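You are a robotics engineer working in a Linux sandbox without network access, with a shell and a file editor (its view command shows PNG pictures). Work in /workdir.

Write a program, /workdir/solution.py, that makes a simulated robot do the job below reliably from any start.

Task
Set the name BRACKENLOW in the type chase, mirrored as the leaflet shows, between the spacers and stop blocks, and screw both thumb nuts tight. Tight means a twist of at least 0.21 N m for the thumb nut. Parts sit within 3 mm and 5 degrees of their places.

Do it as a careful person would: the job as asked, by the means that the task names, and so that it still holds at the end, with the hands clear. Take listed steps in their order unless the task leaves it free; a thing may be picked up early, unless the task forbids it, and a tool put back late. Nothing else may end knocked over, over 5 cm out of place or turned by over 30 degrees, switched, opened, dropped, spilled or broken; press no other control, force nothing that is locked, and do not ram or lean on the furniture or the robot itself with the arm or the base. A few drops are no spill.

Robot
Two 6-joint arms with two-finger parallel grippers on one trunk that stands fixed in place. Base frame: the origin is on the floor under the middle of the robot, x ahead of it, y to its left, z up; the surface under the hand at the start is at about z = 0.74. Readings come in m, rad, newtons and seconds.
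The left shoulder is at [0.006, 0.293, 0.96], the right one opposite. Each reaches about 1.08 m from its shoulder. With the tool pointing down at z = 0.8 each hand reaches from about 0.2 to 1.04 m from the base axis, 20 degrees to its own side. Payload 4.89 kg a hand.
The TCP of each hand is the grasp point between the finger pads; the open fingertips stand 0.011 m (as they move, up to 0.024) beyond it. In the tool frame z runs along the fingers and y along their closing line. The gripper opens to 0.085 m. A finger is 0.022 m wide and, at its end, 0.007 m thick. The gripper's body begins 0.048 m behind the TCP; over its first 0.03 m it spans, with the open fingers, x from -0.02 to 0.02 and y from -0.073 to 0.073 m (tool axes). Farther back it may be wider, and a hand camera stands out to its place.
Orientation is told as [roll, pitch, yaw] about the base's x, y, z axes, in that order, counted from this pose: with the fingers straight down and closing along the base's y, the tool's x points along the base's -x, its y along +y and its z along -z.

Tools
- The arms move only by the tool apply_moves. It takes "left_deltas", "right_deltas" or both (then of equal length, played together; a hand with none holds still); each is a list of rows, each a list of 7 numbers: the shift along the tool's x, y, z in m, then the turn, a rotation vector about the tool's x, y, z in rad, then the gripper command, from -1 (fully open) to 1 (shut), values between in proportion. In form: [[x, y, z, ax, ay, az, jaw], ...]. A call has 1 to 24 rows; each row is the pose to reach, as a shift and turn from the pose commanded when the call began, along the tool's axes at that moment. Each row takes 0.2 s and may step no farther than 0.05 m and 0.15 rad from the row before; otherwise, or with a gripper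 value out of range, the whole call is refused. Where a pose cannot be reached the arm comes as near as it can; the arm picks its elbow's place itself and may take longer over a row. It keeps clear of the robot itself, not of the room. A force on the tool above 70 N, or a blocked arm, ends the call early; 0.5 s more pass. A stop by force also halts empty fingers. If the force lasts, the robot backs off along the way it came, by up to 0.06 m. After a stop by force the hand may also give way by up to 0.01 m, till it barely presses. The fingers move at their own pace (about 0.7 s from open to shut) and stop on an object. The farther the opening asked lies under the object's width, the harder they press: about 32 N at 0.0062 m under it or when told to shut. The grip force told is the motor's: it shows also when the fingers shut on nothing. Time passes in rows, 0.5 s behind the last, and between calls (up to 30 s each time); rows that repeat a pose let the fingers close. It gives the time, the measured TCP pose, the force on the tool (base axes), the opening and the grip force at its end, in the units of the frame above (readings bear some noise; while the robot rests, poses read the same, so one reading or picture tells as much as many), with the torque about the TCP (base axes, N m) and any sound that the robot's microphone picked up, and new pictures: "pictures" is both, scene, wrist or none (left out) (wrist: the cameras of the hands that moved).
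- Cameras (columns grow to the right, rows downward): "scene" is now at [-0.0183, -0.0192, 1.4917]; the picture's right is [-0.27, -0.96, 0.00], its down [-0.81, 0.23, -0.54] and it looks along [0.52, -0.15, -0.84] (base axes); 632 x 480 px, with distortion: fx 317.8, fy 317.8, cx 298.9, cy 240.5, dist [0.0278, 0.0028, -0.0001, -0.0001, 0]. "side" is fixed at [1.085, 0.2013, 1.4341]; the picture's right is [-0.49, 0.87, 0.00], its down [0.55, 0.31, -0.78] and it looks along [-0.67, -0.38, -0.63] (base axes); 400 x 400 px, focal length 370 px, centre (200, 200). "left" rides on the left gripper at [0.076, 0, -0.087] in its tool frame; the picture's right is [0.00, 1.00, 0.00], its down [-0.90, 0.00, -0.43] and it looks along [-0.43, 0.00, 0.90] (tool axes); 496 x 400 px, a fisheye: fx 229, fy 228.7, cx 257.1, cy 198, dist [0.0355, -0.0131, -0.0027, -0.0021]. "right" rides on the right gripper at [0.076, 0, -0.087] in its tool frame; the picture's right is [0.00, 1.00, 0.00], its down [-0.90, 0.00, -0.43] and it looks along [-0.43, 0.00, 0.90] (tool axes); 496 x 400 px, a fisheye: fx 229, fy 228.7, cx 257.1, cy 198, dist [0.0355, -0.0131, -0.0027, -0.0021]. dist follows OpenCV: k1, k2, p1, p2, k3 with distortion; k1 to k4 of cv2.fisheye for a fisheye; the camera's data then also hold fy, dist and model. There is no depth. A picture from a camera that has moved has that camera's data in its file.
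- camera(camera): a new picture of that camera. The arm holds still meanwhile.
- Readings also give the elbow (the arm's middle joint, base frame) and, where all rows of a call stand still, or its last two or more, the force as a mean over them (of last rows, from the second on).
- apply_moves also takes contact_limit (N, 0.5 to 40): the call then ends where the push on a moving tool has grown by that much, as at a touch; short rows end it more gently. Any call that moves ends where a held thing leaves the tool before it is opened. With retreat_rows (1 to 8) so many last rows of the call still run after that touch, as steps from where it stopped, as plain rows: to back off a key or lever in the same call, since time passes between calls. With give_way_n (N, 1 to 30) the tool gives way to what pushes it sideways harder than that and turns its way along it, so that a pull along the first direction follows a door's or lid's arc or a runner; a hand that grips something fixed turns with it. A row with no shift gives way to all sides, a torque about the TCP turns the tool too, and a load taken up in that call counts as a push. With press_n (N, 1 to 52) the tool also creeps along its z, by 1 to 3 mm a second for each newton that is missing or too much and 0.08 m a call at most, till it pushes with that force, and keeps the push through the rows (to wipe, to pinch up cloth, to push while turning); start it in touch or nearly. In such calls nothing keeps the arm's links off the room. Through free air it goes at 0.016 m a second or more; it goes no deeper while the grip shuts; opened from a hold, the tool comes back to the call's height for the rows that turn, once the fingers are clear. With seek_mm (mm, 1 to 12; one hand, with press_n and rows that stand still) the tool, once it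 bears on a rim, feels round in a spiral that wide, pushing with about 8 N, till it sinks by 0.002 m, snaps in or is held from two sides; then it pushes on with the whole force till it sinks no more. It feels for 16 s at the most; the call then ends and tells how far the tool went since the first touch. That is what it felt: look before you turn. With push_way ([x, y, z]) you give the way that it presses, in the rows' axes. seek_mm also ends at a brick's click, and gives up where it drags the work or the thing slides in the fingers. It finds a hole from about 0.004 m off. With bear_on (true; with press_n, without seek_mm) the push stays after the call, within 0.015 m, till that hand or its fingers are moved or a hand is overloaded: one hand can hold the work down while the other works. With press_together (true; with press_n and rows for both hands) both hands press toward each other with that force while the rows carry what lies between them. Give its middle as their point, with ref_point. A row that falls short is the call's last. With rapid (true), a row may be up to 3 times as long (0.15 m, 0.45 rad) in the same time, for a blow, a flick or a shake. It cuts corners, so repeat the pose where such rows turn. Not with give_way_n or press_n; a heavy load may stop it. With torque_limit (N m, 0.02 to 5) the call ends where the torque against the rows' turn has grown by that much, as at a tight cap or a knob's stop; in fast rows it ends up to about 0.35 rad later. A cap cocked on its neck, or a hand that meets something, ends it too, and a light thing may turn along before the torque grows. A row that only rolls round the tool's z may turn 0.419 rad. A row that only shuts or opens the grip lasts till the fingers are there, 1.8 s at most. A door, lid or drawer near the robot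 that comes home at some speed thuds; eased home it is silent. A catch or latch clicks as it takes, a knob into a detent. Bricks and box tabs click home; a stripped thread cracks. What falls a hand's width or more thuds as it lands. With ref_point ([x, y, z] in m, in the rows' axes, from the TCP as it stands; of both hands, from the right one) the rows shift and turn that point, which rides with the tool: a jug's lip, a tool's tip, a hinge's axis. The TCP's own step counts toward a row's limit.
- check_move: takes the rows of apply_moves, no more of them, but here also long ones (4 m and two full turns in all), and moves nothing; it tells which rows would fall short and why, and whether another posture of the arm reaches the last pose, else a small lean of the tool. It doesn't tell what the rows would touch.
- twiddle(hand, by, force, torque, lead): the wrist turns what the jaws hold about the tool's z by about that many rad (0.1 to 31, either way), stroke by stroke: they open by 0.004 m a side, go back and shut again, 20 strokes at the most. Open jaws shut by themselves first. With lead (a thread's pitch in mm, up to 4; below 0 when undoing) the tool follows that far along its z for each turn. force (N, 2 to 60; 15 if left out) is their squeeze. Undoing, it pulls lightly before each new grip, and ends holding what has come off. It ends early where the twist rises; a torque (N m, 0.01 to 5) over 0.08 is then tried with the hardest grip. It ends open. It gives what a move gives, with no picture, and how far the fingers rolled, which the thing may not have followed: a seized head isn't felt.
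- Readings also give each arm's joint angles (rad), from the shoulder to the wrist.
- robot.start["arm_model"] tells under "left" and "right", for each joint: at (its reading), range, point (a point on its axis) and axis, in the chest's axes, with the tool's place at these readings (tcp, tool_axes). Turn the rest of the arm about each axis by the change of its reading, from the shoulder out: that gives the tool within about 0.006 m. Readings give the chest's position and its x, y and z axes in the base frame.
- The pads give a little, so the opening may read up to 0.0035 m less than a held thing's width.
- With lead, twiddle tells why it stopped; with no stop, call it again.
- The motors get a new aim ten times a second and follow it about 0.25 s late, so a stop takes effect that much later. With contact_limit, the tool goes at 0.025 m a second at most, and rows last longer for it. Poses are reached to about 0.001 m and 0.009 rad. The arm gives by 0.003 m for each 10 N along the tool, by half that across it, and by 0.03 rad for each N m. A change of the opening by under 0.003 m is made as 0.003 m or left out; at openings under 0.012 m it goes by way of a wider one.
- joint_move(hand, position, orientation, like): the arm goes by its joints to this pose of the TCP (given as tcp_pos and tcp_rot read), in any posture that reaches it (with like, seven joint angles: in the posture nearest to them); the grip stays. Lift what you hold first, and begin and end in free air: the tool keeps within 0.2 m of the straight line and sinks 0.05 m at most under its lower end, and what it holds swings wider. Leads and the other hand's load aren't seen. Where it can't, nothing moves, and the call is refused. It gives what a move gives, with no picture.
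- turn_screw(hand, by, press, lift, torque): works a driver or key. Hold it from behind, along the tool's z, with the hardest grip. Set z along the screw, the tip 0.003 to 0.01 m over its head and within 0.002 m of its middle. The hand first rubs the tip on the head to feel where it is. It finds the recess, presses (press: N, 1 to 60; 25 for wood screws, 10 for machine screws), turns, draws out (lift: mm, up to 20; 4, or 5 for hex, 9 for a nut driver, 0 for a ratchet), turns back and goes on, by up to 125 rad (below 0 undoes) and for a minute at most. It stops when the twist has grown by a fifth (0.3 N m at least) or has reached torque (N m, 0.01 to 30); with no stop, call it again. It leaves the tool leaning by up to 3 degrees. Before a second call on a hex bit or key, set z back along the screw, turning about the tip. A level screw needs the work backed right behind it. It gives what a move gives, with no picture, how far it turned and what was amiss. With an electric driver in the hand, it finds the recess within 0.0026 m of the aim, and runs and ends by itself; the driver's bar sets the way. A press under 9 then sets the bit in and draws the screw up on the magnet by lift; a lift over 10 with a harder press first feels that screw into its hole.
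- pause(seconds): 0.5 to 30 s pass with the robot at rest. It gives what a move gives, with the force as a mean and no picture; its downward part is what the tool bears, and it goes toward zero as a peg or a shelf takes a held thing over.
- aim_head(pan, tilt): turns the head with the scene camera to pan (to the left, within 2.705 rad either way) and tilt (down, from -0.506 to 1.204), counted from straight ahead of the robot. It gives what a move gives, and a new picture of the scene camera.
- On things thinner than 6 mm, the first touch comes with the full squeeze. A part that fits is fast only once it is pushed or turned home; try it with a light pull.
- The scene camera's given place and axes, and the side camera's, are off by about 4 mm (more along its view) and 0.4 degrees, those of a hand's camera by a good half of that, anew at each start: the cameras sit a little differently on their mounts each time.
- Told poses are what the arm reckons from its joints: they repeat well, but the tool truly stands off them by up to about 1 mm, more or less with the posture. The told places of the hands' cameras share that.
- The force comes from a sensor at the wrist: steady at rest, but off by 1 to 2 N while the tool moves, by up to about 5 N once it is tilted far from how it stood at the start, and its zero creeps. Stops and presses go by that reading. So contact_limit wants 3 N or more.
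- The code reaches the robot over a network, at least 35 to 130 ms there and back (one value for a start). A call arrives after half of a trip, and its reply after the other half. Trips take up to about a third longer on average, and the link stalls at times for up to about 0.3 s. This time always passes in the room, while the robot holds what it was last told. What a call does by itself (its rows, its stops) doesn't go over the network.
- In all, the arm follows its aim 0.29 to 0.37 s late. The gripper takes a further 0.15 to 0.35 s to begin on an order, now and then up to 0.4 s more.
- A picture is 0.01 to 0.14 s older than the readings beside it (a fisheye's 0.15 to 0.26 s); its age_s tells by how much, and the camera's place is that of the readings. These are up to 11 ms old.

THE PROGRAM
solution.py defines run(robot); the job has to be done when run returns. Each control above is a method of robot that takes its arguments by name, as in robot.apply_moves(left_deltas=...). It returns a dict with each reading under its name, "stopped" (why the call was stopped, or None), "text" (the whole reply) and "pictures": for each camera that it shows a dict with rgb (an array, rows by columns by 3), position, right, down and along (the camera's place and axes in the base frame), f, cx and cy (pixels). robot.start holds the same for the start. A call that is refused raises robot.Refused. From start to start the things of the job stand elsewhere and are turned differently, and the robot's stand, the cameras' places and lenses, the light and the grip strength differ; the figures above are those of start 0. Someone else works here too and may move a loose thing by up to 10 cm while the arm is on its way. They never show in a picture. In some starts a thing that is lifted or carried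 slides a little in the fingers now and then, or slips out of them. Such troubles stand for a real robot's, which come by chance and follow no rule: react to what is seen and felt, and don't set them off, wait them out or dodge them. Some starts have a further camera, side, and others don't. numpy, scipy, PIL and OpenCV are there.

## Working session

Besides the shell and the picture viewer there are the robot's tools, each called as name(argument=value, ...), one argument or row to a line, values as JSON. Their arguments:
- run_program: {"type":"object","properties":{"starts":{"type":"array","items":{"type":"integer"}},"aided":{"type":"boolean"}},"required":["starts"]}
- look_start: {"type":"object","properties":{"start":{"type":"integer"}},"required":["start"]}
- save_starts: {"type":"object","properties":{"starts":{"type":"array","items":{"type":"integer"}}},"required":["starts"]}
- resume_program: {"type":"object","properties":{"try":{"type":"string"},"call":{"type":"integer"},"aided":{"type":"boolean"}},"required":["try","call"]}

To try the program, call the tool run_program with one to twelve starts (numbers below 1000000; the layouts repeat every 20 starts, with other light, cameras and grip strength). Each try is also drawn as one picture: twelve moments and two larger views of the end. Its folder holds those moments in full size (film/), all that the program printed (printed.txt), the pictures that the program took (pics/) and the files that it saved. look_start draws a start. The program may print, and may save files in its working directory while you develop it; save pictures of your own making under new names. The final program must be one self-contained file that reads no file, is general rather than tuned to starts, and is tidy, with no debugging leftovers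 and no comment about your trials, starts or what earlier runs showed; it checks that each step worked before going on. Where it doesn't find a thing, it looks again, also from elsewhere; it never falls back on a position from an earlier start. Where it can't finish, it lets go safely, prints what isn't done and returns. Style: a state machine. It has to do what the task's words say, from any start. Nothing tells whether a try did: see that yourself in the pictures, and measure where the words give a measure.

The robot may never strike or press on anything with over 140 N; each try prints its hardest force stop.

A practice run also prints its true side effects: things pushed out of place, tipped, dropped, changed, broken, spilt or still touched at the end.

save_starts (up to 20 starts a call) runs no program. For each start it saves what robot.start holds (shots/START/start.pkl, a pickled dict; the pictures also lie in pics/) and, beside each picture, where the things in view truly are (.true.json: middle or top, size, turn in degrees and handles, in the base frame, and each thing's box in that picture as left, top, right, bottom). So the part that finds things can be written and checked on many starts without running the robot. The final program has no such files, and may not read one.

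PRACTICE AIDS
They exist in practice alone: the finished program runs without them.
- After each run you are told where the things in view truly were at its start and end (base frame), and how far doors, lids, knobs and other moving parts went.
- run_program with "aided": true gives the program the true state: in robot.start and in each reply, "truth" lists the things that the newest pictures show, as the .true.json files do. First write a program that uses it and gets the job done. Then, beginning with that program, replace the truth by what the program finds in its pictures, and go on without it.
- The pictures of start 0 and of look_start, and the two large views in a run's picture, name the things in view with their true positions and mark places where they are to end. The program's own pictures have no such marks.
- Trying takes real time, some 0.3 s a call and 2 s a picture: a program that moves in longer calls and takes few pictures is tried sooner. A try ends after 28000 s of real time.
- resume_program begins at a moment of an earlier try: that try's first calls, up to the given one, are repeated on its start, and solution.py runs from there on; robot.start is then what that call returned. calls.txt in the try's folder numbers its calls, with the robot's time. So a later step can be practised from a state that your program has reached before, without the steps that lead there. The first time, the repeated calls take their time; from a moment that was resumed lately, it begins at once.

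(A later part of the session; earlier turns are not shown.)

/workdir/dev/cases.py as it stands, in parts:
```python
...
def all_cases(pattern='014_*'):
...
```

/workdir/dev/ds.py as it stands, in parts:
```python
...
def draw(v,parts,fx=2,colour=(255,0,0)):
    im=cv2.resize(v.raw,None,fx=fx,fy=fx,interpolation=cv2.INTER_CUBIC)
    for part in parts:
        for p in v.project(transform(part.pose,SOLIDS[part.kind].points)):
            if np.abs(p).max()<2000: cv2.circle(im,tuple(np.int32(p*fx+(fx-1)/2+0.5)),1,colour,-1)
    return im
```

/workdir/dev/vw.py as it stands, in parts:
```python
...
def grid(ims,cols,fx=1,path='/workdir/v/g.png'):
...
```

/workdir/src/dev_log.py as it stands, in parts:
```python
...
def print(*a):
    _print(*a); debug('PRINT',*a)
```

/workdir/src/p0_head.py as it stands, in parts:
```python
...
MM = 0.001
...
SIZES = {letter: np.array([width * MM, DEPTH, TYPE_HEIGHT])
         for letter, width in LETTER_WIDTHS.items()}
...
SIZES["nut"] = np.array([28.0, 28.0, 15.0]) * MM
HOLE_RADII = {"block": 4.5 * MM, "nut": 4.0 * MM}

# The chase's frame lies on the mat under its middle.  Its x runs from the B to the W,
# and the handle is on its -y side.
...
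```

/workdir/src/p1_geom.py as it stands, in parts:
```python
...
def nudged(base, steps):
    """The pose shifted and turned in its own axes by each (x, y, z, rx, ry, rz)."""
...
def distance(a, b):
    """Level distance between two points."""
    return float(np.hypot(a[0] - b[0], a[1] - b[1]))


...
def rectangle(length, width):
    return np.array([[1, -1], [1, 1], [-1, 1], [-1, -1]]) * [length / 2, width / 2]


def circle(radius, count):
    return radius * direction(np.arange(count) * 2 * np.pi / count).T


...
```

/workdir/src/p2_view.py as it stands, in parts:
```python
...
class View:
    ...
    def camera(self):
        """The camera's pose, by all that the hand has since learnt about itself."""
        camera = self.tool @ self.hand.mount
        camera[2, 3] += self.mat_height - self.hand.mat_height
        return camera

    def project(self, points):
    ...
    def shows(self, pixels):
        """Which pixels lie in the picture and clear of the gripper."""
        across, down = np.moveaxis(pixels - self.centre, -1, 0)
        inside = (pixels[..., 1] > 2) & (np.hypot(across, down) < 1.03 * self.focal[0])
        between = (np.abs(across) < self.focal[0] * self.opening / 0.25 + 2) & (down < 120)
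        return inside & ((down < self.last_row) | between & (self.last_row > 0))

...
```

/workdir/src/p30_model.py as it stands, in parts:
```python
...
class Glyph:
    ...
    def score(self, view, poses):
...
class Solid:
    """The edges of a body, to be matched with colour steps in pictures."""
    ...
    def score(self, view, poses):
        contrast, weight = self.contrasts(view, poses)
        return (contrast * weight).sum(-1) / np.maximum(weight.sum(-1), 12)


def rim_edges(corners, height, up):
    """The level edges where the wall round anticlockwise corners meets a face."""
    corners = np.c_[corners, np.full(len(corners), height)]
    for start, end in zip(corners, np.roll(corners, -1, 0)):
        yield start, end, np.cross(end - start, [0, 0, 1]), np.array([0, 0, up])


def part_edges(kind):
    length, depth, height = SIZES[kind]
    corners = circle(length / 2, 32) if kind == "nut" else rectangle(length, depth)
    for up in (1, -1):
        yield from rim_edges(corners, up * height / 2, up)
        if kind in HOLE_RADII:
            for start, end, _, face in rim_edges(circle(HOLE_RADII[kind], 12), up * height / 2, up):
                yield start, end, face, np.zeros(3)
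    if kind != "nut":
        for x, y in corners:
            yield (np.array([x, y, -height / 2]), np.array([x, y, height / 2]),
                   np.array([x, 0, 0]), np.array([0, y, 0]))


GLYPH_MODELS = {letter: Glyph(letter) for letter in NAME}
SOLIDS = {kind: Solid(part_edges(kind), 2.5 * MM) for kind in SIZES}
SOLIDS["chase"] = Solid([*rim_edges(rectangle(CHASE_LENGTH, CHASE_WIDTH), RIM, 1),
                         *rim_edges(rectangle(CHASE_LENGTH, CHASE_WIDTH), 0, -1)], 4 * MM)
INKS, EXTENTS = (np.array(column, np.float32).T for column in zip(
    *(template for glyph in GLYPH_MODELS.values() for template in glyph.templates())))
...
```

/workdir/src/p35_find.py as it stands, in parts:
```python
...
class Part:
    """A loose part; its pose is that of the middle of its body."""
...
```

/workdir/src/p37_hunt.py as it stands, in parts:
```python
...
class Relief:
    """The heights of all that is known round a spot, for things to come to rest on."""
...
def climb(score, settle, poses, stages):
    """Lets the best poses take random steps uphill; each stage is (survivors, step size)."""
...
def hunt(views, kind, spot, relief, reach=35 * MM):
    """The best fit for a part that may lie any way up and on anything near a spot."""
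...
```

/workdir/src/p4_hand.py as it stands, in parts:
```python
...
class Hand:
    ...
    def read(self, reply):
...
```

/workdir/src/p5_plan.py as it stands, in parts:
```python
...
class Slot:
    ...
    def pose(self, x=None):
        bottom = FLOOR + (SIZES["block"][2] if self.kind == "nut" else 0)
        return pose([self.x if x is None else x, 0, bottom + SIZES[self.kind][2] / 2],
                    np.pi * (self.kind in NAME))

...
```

```bash
cd /workdir && cat dev/ds.py dev/vw.py dev/cases.py dev/t11.py dev/collect.py dev/rep.py; ls runs | tr '\n' ' '; cat v/o0.txt | head; cat v/o1.txt | head -40
```

```text
import pickle,sys,numpy as np,cv2,glob,time
sys.path.insert(0,'/workdir'); sys.path.insert(0,'/workdir/dev')
from vw import grid
from truth import truth
import os; os.chdir('/workdir')
for f in sorted(glob.glob('/workdir/src/p[0-9]*.py')): exec(compile(open(f).read(),f,'exec'))
class FakeRobot:
    def __init__(s,start): s.start=start
def load(run):
    log=pickle.load(open(f'/workdir/runs/{run}/log.pkl','rb'))
    rb=FakeRobot(log[0]['reply']); H={s:Hand(rb,s) for s in ('right','left')}
    views=[]
    for i,e in enumerate(log[1:],1):
        r=e['reply']
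        for s in H:
            if s in r.get('pictures',{}):
                H[s].read(r); v=View(r['pictures'][s],H[s]); v.call=i; v.raw=r['pictures'][s]['rgb']; v.truth=r.get('truth'); views.append(v)
    return log,H,views
import re
def calibrated(run,H):
    for l in open(f'/workdir/runs/{run}/debug.txt'):
        m=re.match(r'#\d+ calibrated (\w+) \S+ (\S+) \[(.*)\]',l)
        if m: H[m[1]].mount=nudged(CAMERA_MOUNT,np.array(m[3].replace('|','').split(),float)*1e-3); H[m[1]].mat_height=float(m[2])
def surveys(views):
    out=[]
    for i in range(len(views)-7):
        vs=views[i:i+8]
        if all(abs(v.tool[2,3]-SURVEY_HEIGHT)<0.006 for v in vs) and vs[-1].call-vs[0].call<=8: out.append(vs)
    return out
def draw(v,parts,fx=2,colour=(255,0,0)):
    im=cv2.resize(v.raw,None,fx=fx,fy=fx,interpolation=cv2.INTER_CUBIC)
    for part in parts:
        for p in v.project(transform(part.pose,SOLIDS[part.kind].points)):
            if np.abs(p).max()<2000: cv2.circle(im,tuple(np.int32(p*fx+(fx-1)/2+0.5)),1,colour,-1)
    return im
import numpy as np, cv2, pickle, sys
def grid(ims,cols,fx=1,path='/workdir/v/g.png'):
    ims=[cv2.resize(i,None,fx=fx,fy=fx,interpolation=cv2.INTER_CUBIC) if fx!=1 else i for i in ims]
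    h=max(i.shape[0] for i in ims); w=max(i.shape[1] for i in ims)
    rows=(len(ims)+cols-1)//cols
    G=np.zeros((rows*h,cols*w,3),np.uint8)
    for k,i in enumerate(ims):
        if i.ndim==2: i=np.dstack([i]*3)
        G[k//cols*h:k//cols*h+i.shape[0],k%cols*w:k%cols*w+i.shape[1]]=i
    cv2.imwrite(path,G[...,::-1])
exec(open('/workdir/dev/ds.py').read())
def truth_kind(n):
    return n[-1].upper() if 'letter' in n else 'block' if 'block' in n else 'spacer' if 'spacer' in n else 'nut' if 'nut' in n else None
def all_cases(pattern='014_*'):
    out=[]
    for f in sorted(glob.glob(f'/workdir/runs/{pattern}/cases.pkl')):
        run=f.split('/')[-2]; log,H,views=load(run); calibrated(run,H)
        for k,c in enumerate(pickle.load(open(f,'rb'))):
            c['views']=[v for v in views if c['calls'][0]<=v.call<c['calls'][1]]; c['name']=f'{run[4:]}.{k}'
            T={}
            for v in c['views']:
                for t in v.truth or []:
                    if truth_kind(t['name']): T[(t['name'],tuple(np.round(t['centre'],2)))]=t
            c['all']=[(truth_kind(t['name']),np.array(t['centre'])-[0,0,0.743],t) for t in T.values()]
            known=[(kk,p) for kk,p in c['known']]
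            cand=[(p,t) for kk,p,t in c['all'] if kk==c['kind'] and not any(k2==kk and distance(p,q[:3,3])<0.006 for k2,q in known)]
            c['truth']=min(cand,key=lambda a:distance(a[0],c['spot'])) if cand else None
            out.append(c)
    return out
exec(open('/workdir/dev/cases.py').read())
C=all_cases(); ims=[]
sel=[int(a) for a in sys.argv[2:]] or range(len(C))
rng=np.random.default_rng(1)
def known_parts(c):
    out=[]
    for k,q in c['known']:
        m=[(p,t) for kk,p,t in c['all'] if kk==k and distance(p,q[:3,3])<0.02]
        if m and distance(m[0][0],q[:3,3])>0.002: q=pose(m[0][0],np.radians(m[0][1]['yaw']))
        out.append(Part(k,q))
    for k,p,t in c['all']:   # earlier dropped parts count as known
        if t is not c['truth'][1] and not any(distance(p,o.position)<0.006 for o in out) and distance(p,c['truth'][0])>0.004: out.append(Part(k,pose(p,np.radians(t['yaw']))))
    return out
for i in sel:
    c=C[i]
    if not c['truth']: continue
    p,t=c['truth']
    if distance(p,c['spot'])>0.045 or (len(sys.argv)<3 and i%2!=int(sys.argv[1])): continue
    spot=p[:2]+rng.uniform(-0.02,0.02,2)
    t0=time.process_time()
    part=hunt(c['views'],c['kind'],spot,Relief(spot,c['chase'],known_parts(c)))
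    tilt=np.degrees(np.arccos(np.clip(part.pose[2,2],-1,1))); tt=t['tilt']
    if c['kind'] not in NAME: tilt,tt=min(tilt,180-tilt),min(tt,180-tt)
    err=(part.position-p)*1e3
    print(i,c['kind'],np.round(part.info,2),'err',err.round(1),'tilt',round(tilt),tt,'top',round(part.top*1e3),round((t['foot_top_z'][1]-.743)*1e3),f'{time.process_time()-t0:.1f}s','BAD' if np.abs(err).max()>2.5 or abs(tilt-tt)>12 else '',flush=True)
    for v in (c['views'][-1],c['views'][0],c['views'][3]):
        u=v.project(p); x,y=np.int32(np.clip(u,40,[455,359]))
        im=draw(v,[part],2)[2*y-80:2*y+80,2*x-80:2*x+80].copy(); cv2.putText(im,f'{i} {c["kind"]}',(2,14),0,0.5,(255,255,255),1); ims.append(im)
grid(ims,12,path=f'/workdir/v/h{sys.argv[1]}.png')

class Collect(Job):
    def __init__(s, robot):
        super().__init__(robot)
        s.rng = np.random.default_rng(int(robot.start['right_tcp_pos'][0]*1e4+robot.start['left_tcp_pos'][1]*1e4) % 1000)
        s.K = int(s.rng.choice([0, 0, 3, 5, 7])); s.spots = []; s.cases = []
        s.steps = [s.line[0], *s.line[1:-1], s.line[-1]]; s.line[-1].seat = None
    def choose(s):
        done = sum(slot.seat is not None for slot in s.steps[:-1])
        if done < s.K:
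            s.line[-1].seat = s.line[-1].pose()
            try: return super().choose()
            finally: s.line[-1].seat = None
        return s.drop
    def drop(s):
        hand, rng = s.hand, s.rng
        s.take_over(s.right); hand = s.hand
        n = len(s.spots)
        if n >= 7: return None
        s.slot = Slot('A', 0.0)
        w = np.array([1 if p.kind in NAME else 1.5 for p in s.loose]) * [hand.reaches(p.position) and all(distance(p.position, q) > 0.06 for q in s.spots) for p in s.loose]
        if not w.sum(): return None
        part = s.loose[rng.choice(len(w), p=w / w.sum())]
        best = None
        for cost, position, yaw, width in sorted(side_grasps(hand, part), key=lambda o: o[0]):
            opening = np.isfinite(cost) and widest_opening(position, yaw, width, s.obstacles(part))
            if opening: best = Grasp(hand, position, hand.wrist_yaw(position, yaw), width, opening, True); break
        if best is None: s.loose.remove(part); return s.drop
        s.part, s.grasp = part, best
        for _ in range(200):
            if n < 4: spot = transform(s.chase, [[0.1, -0.1, 0.033, -0.033][n] + rng.uniform(-.01, .01), rng.uniform(-0.032, 0.036), 0])[:2]
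            else: spot = np.array([rng.uniform(0.3, 0.62), rng.uniform(s.chase[1, 3] + 0.07, s.mat[:, 1].max() - 0.04)])
            if hand.reaches(spot) and all(distance(spot, q) > (0.05 if n < 4 else 0.08) for q in s.spots): break
        s.spots.append(spot)
        try:
            s.pick()
            hand.go([*spot, hand.aim[2, 3] + 0.004], hand.heading(spot) + rng.uniform(-2, 2), rng.uniform(-0.3, 0.6) * (n >= 4), step=0.02)
        except Trouble as t:
            print(t); spot = hand.position[:2].copy()
            if part in s.loose: s.loose.remove(part)
        hand.grip(FULL_OPENING)
        hand.go([*hand.aim[:2, 3], HOVER + 0.01], lean=0.0)
        first = len(s.robot.log)
        for turn in (-1, 0, 1):
            yaw = hand.heading(spot) + turn * np.pi / 3
            for side in ((1, -1) if turn else (-1, 1)):
                hand.look_down(spot + side * 0.09 * direction(yaw + np.pi / 2) - 0.01 * direction(yaw), yaw)
        hand.look_down(spot, yaw)
        s.cases.append(dict(kind=part.kind, spot=spot, calls=(first, len(s.robot.log)), chase=s.chase, known=[(p.kind, p.pose) for p in s.loose + s.placed()]))
        _pickle.dump(s.cases, open('cases.pkl', 'wb'))
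        return s.drop
def _run(robot):
    Collect(robot).run()
import sys,re,pickle,numpy as np
sys.path.insert(0,'/workdir/dev')
W=dict(zip("BRACKENLOW",(18.9, 19.9, 21.6, 18.1, 20.8, 16.8, 22.5, 15.5, 23.5, 27.9)))
def final(run):
    log=pickle.load(open(f'/workdir/runs/{run}/log.pkl','rb'))
    return log
if __name__=='__main__':
    for run in sys.argv[2:]:
        print('==',run)
        for l in open(f'/workdir/runs/{run}/debug.txt'):
            if re.search(sys.argv[1],l): print(l.rstrip()[:200])
002_start3 003_start0 004_start0 005_start0 006_start0 007_start0 008_start0 009_start1 009_start13 009_start17 009_start3 009_start6 009_start8 010_start0 011_start0 012_start13 012_start3 012_start8 013_start1 013_start10 013_start11 013_start12 013_start14 013_start2 013_start4 013_start5 013_start6 013_start7 013_start8 013_start9 014_start0 014_start10 014_start11 014_start13 014_start15 014_start16 014_start17 014_start3 014_start6 014_start8 1 C [0.66 0.97 0.45] err [ 0.3 -1.   0.4] tilt 50 46 top 37 37 3.8s 
7 R [0.66 0.99 0.03] err [ 0.5 -0.2 -0.7] tilt 87 96 top 41 42 3.5s 
9 nut [0.7 1.  0. ] err [ 0.9 -0.6  0.5] tilt 0 0 top 33 33 4.6s 
15 N [0.64 0.98 0.57] err [ 0.1 -1.1 -0.3] tilt 0 0 top 41 41 4.3s 
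17 B [0.63 0.98 0.14] err [-0.1 -1.  -0.5] tilt 4 90 top 25 25 3.8s BAD
19 spacer [0.55 0.62 0.  ] err [ 0.2 -1.1  1. ] tilt 6 0 top 22 19 2.0s 
21 K [0.64 0.99 0.58] err [ 1.1 -0.7 -0.3] tilt 0 0 top 41 41 3.9s 
23 nut [0.71 1.   0.  ] err [0.  0.  0.5] tilt 0 0 top 33 33 4.6s 
25 L [0.67 0.92 0.28] err [ 0.2 -0.3  0.9] tilt 85 90 top 18 16 3.4s 
27 spacer [0.56 0.64 0.  ] err [-2.4  1.5  2.9] tilt 7 90 top 27 25 1.9s BAD
31 spacer [0.42 0.96 0.  ] err [ 46.8 -46.1  31.1] tilt 74 90 top 58 25 2.0s BAD
33 block [0.6  0.52 0.  ] err [ 0.1 -0.2  0.4] tilt 88 90 top 33 32 3.9s 
35 K [0.66 0.99 0.06] err [-0.1  1.  -0.1] tilt 89 90 top 26 25 3.7s 
37 B [0.64 0.97 0.13] err [-0.1  0.2  0.5] tilt 87 90 top 52 50 3.6s 
43 W [0.59 0.95 0.57] err [ 0.2  0.5 -0.3] tilt 0 0 top 41 41 4.6s 
49 spacer [0.62 1.   0.  ] err [ 0.  -1.1  0.7] tilt 86 90 top 21 20 2.0s 
51 L [0.61 0.99 0.21] err [-0.1  0.4  0.4] tilt 68 104 top 38 36 3.4s BAD
53 B [0.59 0.96 0.16] err [ 0.   0.4 -0.5] tilt 4 90 top 25 25 3.6s BAD
55 block [0.62 0.7  0.  ] err [-0.3  0.   0.3] tilt 1 0 top 25 24 4.1s 
59 L [0.68 0.99 0.29] err [-1.7  0.3  1.1] tilt 94 90 top 18 16 3.5s 
```

View /workdir/start0/pics/000_scene.png

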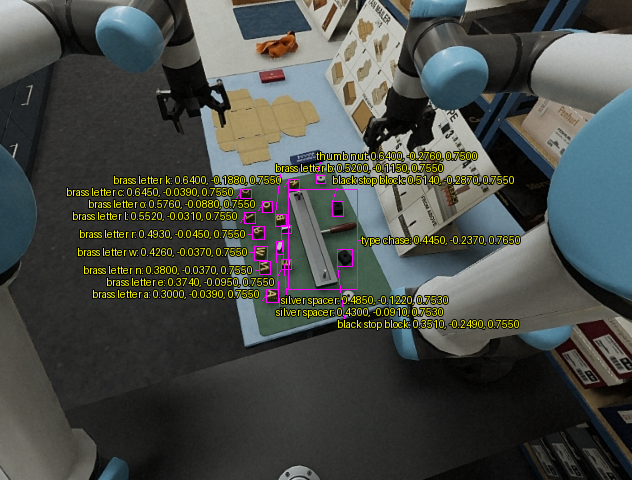

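```bash
cd /workdir && (OMP_NUM_THREADS=1 python dev/t11.py 0 2>&1 | tail -40); free -g
```

```text
4 K [0.62 0.98 0.57] err [ 0.5 -0.3 -0.2] tilt 0 0 top 24 23 4.0s 
6 block [0.57 0.68 0.  ] err [0.4 0.2 0.3] tilt 88 90 top 27 25 4.2s 
8 E [0.62 0.99 0.55] err [ 0.2 -0.4 -0.3] tilt 1 0 top 31 31 3.9s 
16 K [0.63 0.97 0.58] err [-0.6 -0.4 -0.2] tilt 1 0 top 42 41 4.2s 
18 L [0.68 0.96 0.28] err [ 0.3 -1.2  0.8] tilt 92 90 top 18 16 3.6s 
20 R [0.62 0.98 0.13] err [-0.1 -1.  -0.8] tilt 2 90 top 24 25 3.8s BAD
22 C [0.67 0.95 0.02] err [ 0.2 -0.1 -0.2] tilt 1 180 top 24 23 3.7s BAD
24 spacer [0.6  0.84 0.  ] err [ 1.4 -0.1  1.3] tilt 89 90 top 15 12 2.1s 
26 block [0.63 0.55 0.  ] err [ 0.6 -0.6  0.2] tilt 90 90 top 32 32 4.0s 
28 B [0.62 0.99 0.57] err [-0.3 -0.3 -0.2] tilt 1 0 top 24 23 3.7s 
30 nut [0.67 0.78 0.  ] err [0.4 0.5 0.1] tilt 1 0 top 47 46 4.5s 
34 R [0.61 0.97 0.57] err [ 0.3  0.5 -0.2] tilt 1 0 top 24 23 3.6s 
36 nut [0.41 1.   0.  ] err [-1.4  1.  -0.3] tilt 82 77 top 40 40 4.4s 
38 spacer [0.55 1.   0.  ] err [-0.3  0.1  0.2] tilt 89 90 top 30 30 2.0s 
44 L [0.63 1.   0.  ] err [ 1.  -0.   1.6] tilt 147 143 top 41 40 3.5s 
46 spacer [0.59 0.84 0.  ] err [1.  0.3 1.2] tilt 87 90 top 15 12 2.1s 
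50 C [0.58 0.97 0.5 ] err [-0.4 -0.   0.8] tilt 36 37 top 42 41 3.7s 
52 A [0.61 0.99 0.02] err [-0.3  0.4  1. ] tilt 40 141 top 42 40 4.0s BAD
54 E [0.58 0.97 0.54] err [-0.3 -0.5 -0.2] tilt 1 0 top 24 23 3.5s 
58 spacer [0.6  0.83 0.  ] err [-0.8 -0.4  1.4] tilt 86 90 top 15 12 2.0s 
60 O [0.63 0.98 0.05] err [-0.5  0.1 -0.4] tilt 4 90 top 25 25 4.2s BAD
               total        used        free      shared  buff/cache   available
Mem:               3           0           3           0           0           3
Swap:              0           0           0
```

```bash
cd /workdir && cat > dev/t12.py <<'EOF'
exec(open('/workdir/dev/cases.py').read())
C=all_cases(); ims=[]
for i in map(int,sys.argv[1:]):
    c=C[i]; p,t=c['truth']
    for v in c['views']:
        u=v.project(p); x,y=np.int32(np.clip(u,34,[461,365]))
        im=cv2.resize(v.raw[y-34:y+34,x-34:x+34],None,fx=3,fy=3,interpolation=cv2.INTER_CUBIC); cv2.putText(im,f'{i} {c["kind"]} {t["tilt"]}',(2,14),0,0.5,(255,255,255),1); ims.append(im)
grid(ims,7)
EOF
python dev/t12.py 17 20 22 52 53 60 51
```

```text
(no output)
```

View /workdir/v/g.png

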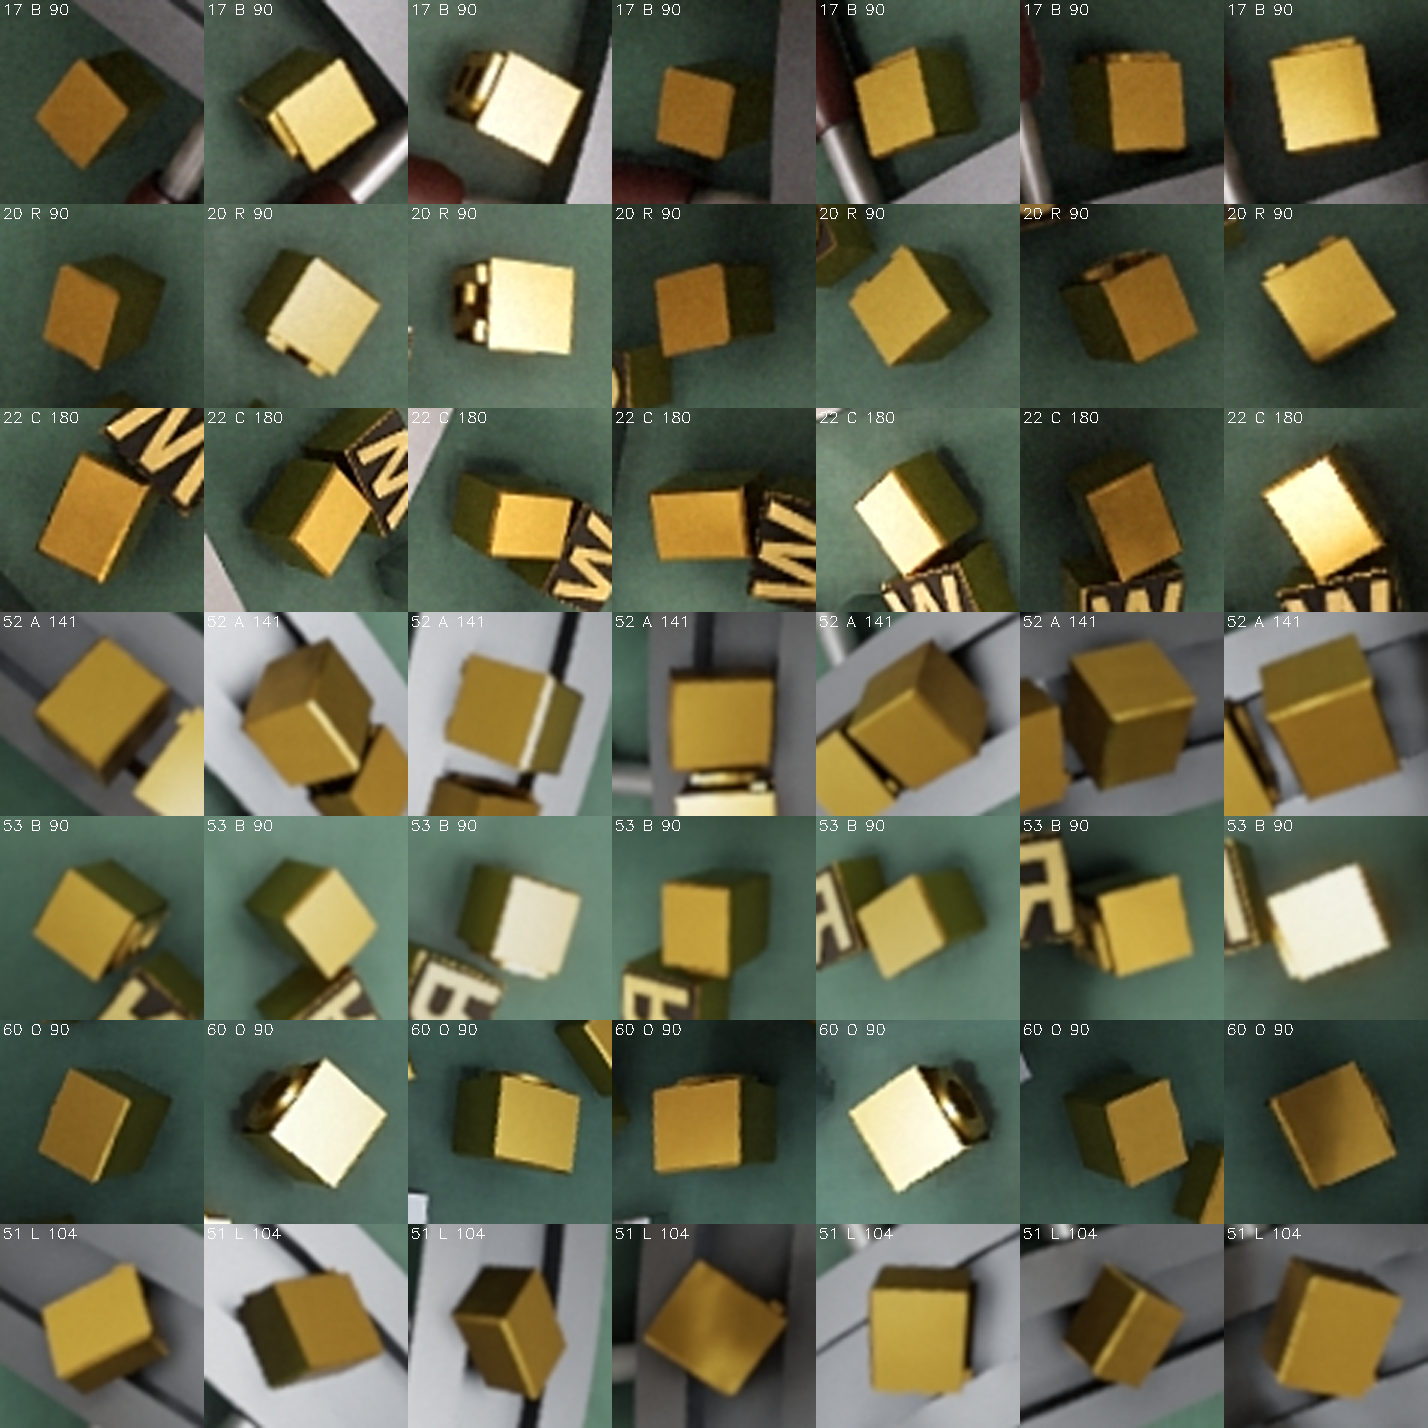

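```bash
cd /workdir && python dev/t12.py 19 27 31 24 33 55 36
```

```text
(no output)
```

View /workdir/v/g.png

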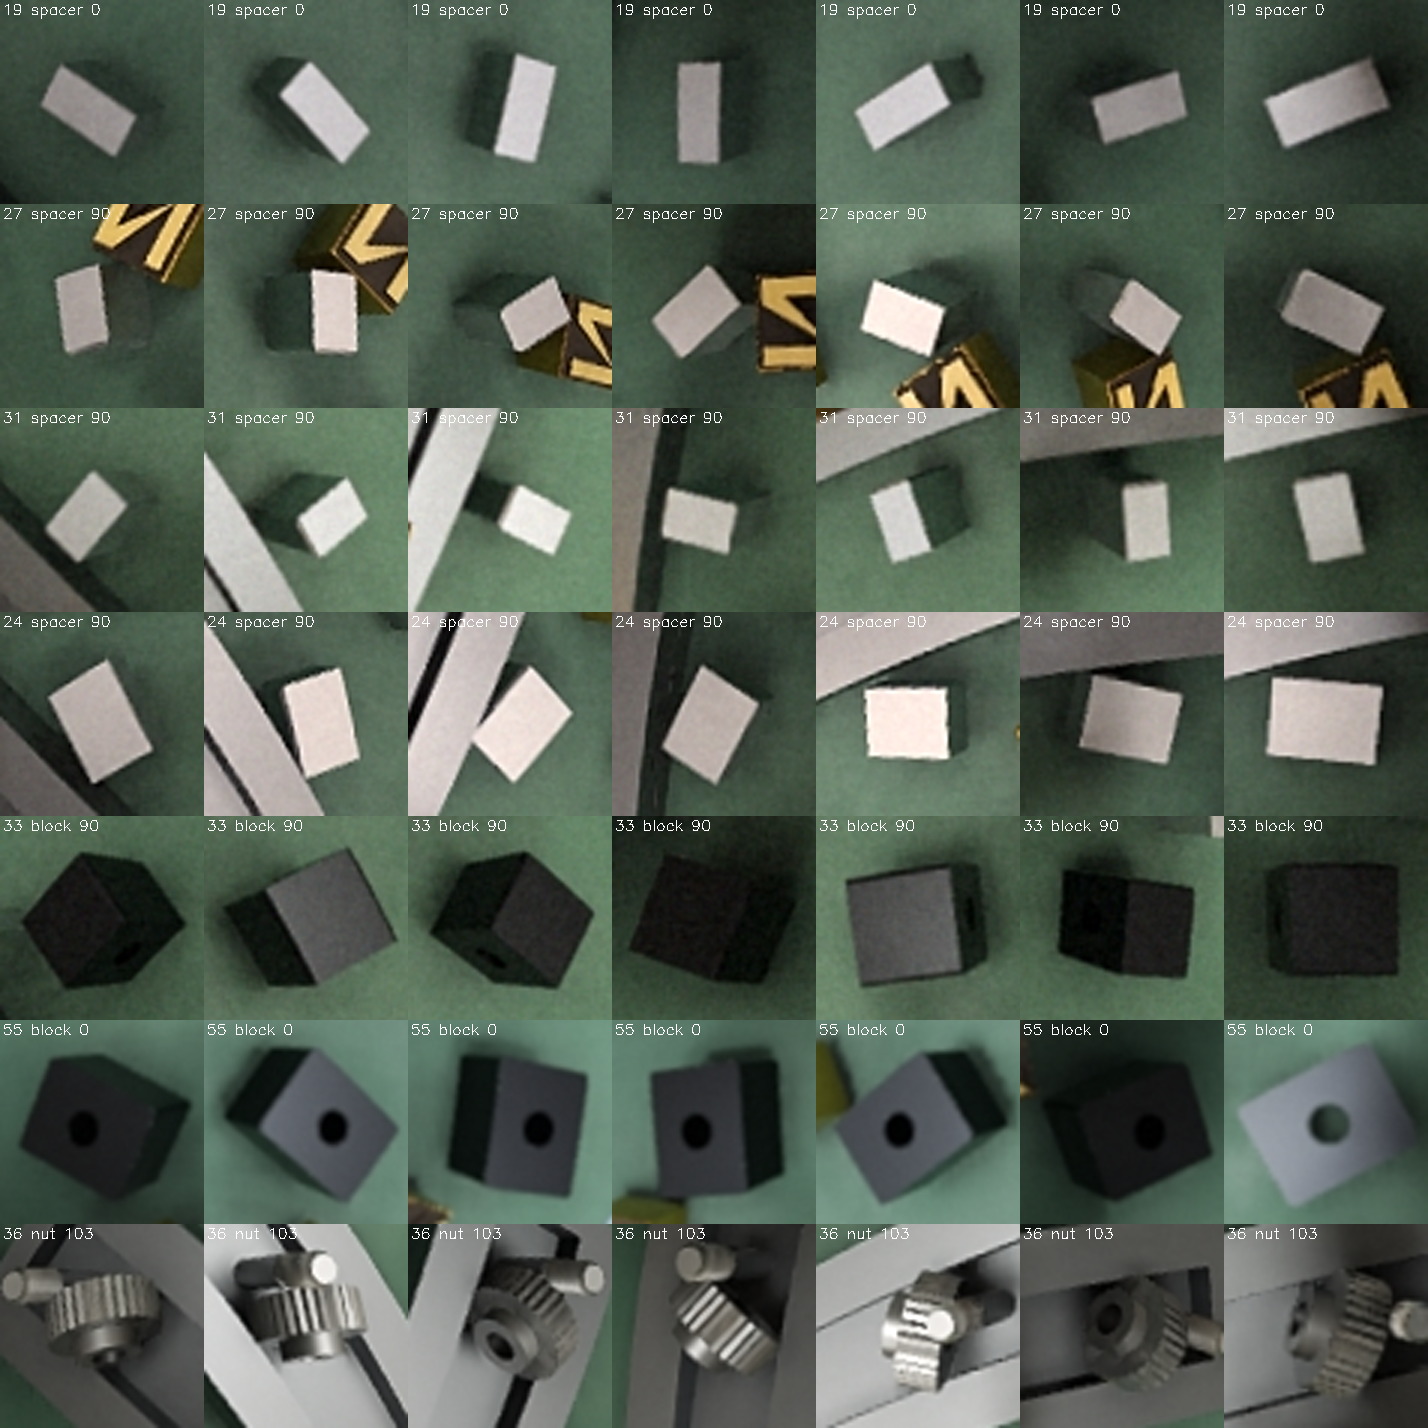

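```bash
cd /workdir && cat > dev/t13.py <<'EOF'
exec(open('/workdir/dev/cases.py').read())
C=all_cases(); ims=[]
for i,c in enumerate(C):
    if c['kind']=='nut': print(i,c['name'],c['truth'] and (c['truth'][0].round(3),{k:v for k,v in c['truth'][1].items() if k in('tilt','size','foot_top_z')}),c['spot'].round(3))
for i in map(int,sys.argv[1:]):
    c=C[i]; p,t=c['truth']
    for v in c['views']:
        u=v.project(p); x,y=np.int32(np.clip(u,34,[461,365]))
        im=cv2.resize(v.raw[y-34:y+34,x-34:x+34],None,fx=3,fy=3,interpolation=cv2.INTER_CUBIC); cv2.putText(im,f'{i} {c["kind"]} {t["tilt"]}',(2,14),0,0.5,(255,255,255),1); ims.append(im)
c=C[36]
nuts=[p for k,p,t in c['all'] if k=='nut' and t['tilt']<5]+[q[:3,3] for k,q in c['known'] if k=='nut']
for c in C[:20]:
  for k,q in c['known']:
    if k=='nut':
      for v in c['views']:
        u=v.project(q[:3,3]); d=distance(v.camera[:3,3],q[:3,3])
        if v.shows(u) and 0.12<d<0.2 and len(ims)<35:
            x,y=np.int32(np.clip(u,23,[472,376])); ims.append(cv2.resize(v.raw[y-23:y+23,x-23:x+23],(204,204),interpolation=cv2.INTER_CUBIC))
grid(ims,7)
EOF
python dev/t13.py 9 23 30
```

```text
9 start10.2 (array([ 0.478, -0.176,  0.025]), {'size': [0.028, 0.028, 0.015], 'tilt': 0, 'foot_top_z': [0.761, 0.776]}) [ 0.479 -0.177]
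14 start11.0 (array([ 0.589, -0.271,  0.007]), {'size': [0.028, 0.028, 0.015], 'tilt': 0, 'foot_top_z': [0.743, 0.758]}) [ 0.639 -0.289]
23 start13.2 (array([ 0.487, -0.216,  0.025]), {'size': [0.028, 0.028, 0.015], 'tilt': 0, 'foot_top_z': [0.761, 0.776]}) [ 0.488 -0.217]
30 start16.2 (array([ 0.474, -0.195,  0.039]), {'size': [0.028, 0.028, 0.015], 'tilt': 0, 'foot_top_z': [0.774, 0.789]}) [ 0.473 -0.193]
36 start17.1 (array([ 0.331, -0.195,  0.023]), {'size': [0.028, 0.028, 0.015], 'tilt': 103, 'foot_top_z': [0.749, 0.783]}) [ 0.339 -0.206]
```

View /workdir/v/g.png

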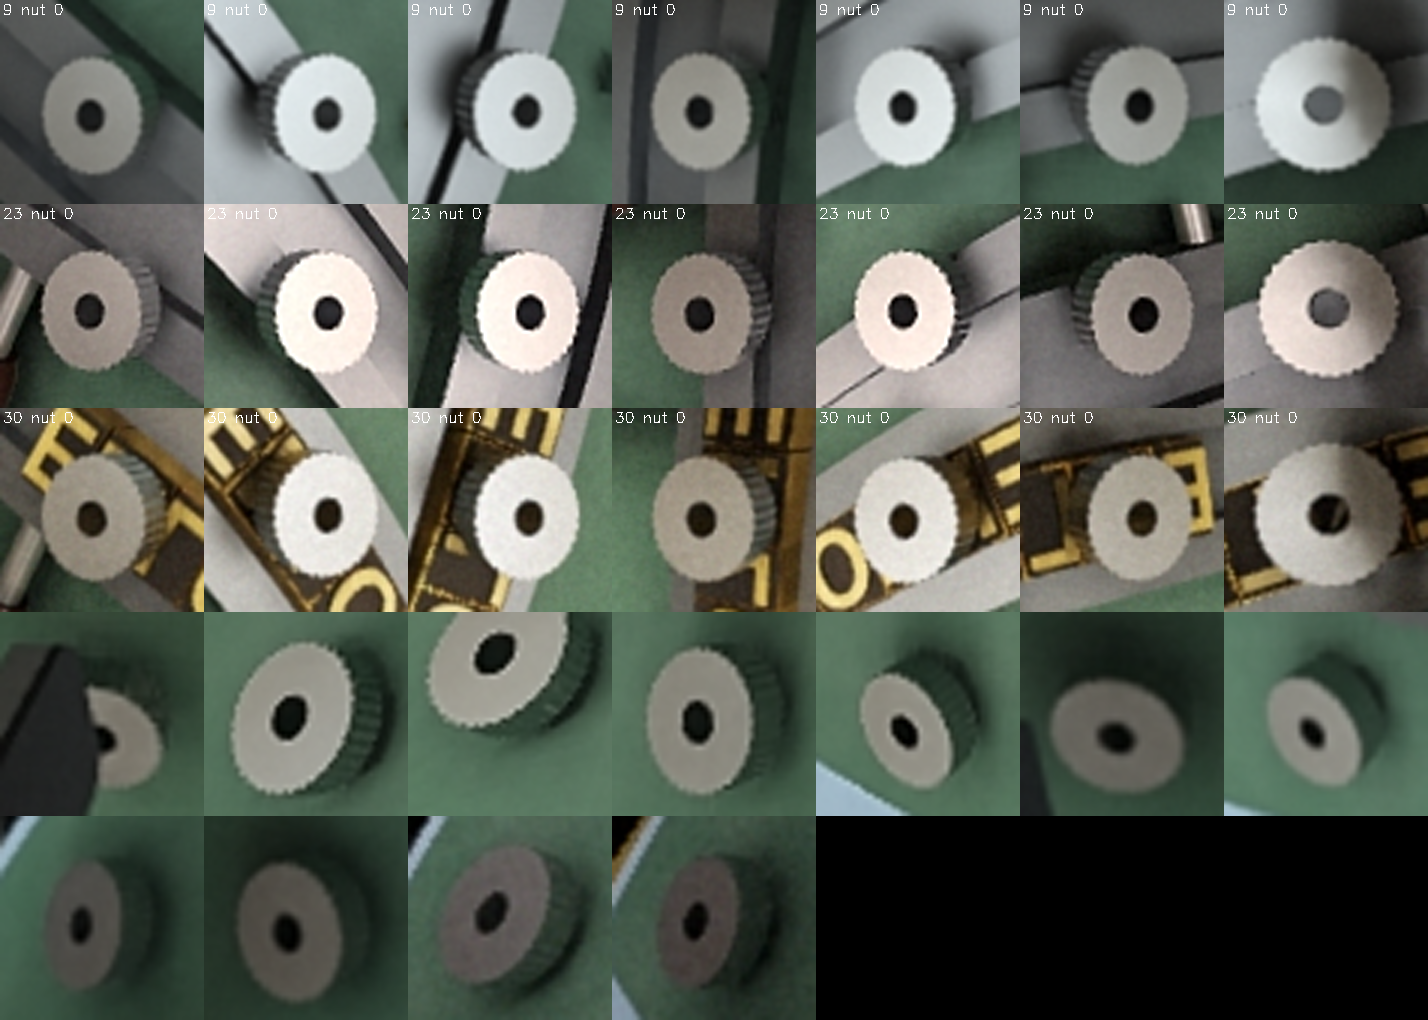

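```bash
cd /workdir
python - <<'EOF'
import re
p='/workdir/src/p30_model.py'
s=open(p).read()
old=s[s.index("def part_edges(kind):"):s.index("GLYPH_MODELS =")]
new='''def part_edges(kind):
    length, depth, height = SIZES[kind]
    rings = [(HOLE_RADII[kind], up) for up in (1, -1) if kind in HOLE_RADII]
    if kind == "nut":
        rings.append((HUB_RADIUS, -1))
        yield from rim_edges(circle(length / 2, 32), height / 2, 1)
        yield from rim_edges(circle(length / 2, 32), HUB_HEIGHT - height / 2, -1)
    else:
        for up in (1, -1):
            yield from rim_edges(rectangle(length, depth), up * height / 2, up)
        for x, y in rectangle(length, depth):
            yield (np.array([x, y, -height / 2]), np.array([x, y, height / 2]),
                   np.array([x, 0, 0]), np.array([0, y, 0]))
    for radius, up in rings:
        for start, end, _, face in rim_edges(circle(radius, 12), up * height / 2, up):
            yield start, end, face, np.zeros(3)


'''
s=s.replace(old,new); open(p,'w').write(s)
p='/workdir/src/p0_head.py'
s=open(p).read()
s=s.replace('''"nut": 4.0 * MM}
''','''"nut": 4.0 * MM}
HUB_RADIUS, HUB_HEIGHT = 7.5 * MM, 5.5 * MM
''');open(p,'w').write(s)
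EOF
cat > dev/t14.py <<'EOF'
exec(open('/workdir/dev/cases.py').read())
C=all_cases('014_start17'); c=C[1]; p,t=c['truth']
part=hunt(c['views'],'nut',p,Relief(p,c['chase'],[]))
print(part.info,part.position-p,part.pose[2,2])
for HUB_RADIUS in (6.5e-3,7.5e-3,8.5e-3):
  for HUB_HEIGHT in (4e-3,5e-3,6e-3,7e-3):
    S=Solid(part_edges('nut'),2.5e-3); best=[]
    for flip in (0,np.pi):
        P=np.repeat(nudged(part.pose,[0,0,0,flip,0,0])[None],40,0)
        sc=lambda P:sum(S.score(v,P) for v in c['views'])/7
        P=climb(sc,lambda P:P,P,[(40,2e-3),(40,1e-3),(20,.5e-3),(10,.3e-3)]); best.append((sc(P[:1])[0],P[0]))
    print(HUB_RADIUS,HUB_HEIGHT,[round(b[0],3) for b in best])
    if abs(HUB_RADIUS-7.5e-3)<1e-6 and abs(HUB_HEIGHT-5e-3)<1e-6: keep=max(best,key=lambda b:b[0])[1]
ims=[]
for v in c['views']:
    u=v.project(p); x,y=np.int32(np.clip(u,34,[461,365]))
    ims.append(draw(v,[Part('nut',keep)],5)[5*y-130:5*y+130,5*x-130:5*x+130])
grid(ims,4)
EOF
python dev/t14.py
```

```text
(0.4992916784538083, 1.0, 0) [-0.00020108  0.00037178  0.00027149] -0.22861017012403506
0.0065 0.004 [np.float64(0.484), np.float64(0.417)]
0.0065 0.005 [np.float64(0.495), np.float64(0.424)]
0.0065 0.006 [np.float64(0.483), np.float64(0.405)]
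0.0065 0.007 [np.float64(0.449), np.float64(0.395)]
0.0075 0.004 [np.float64(0.49), np.float64(0.415)]
0.0075 0.005 [np.float64(0.506), np.float64(0.425)]
0.0075 0.006 [np.float64(0.49), np.float64(0.409)]
0.0075 0.007 [np.float64(0.457), np.float64(0.396)]
0.0085 0.004 [np.float64(0.486), np.float64(0.418)]
0.0085 0.005 [np.float64(0.507), np.float64(0.43)]
0.0085 0.006 [np.float64(0.495), np.float64(0.409)]
0.0085 0.007 [np.float64(0.459), np.float64(0.397)]
```

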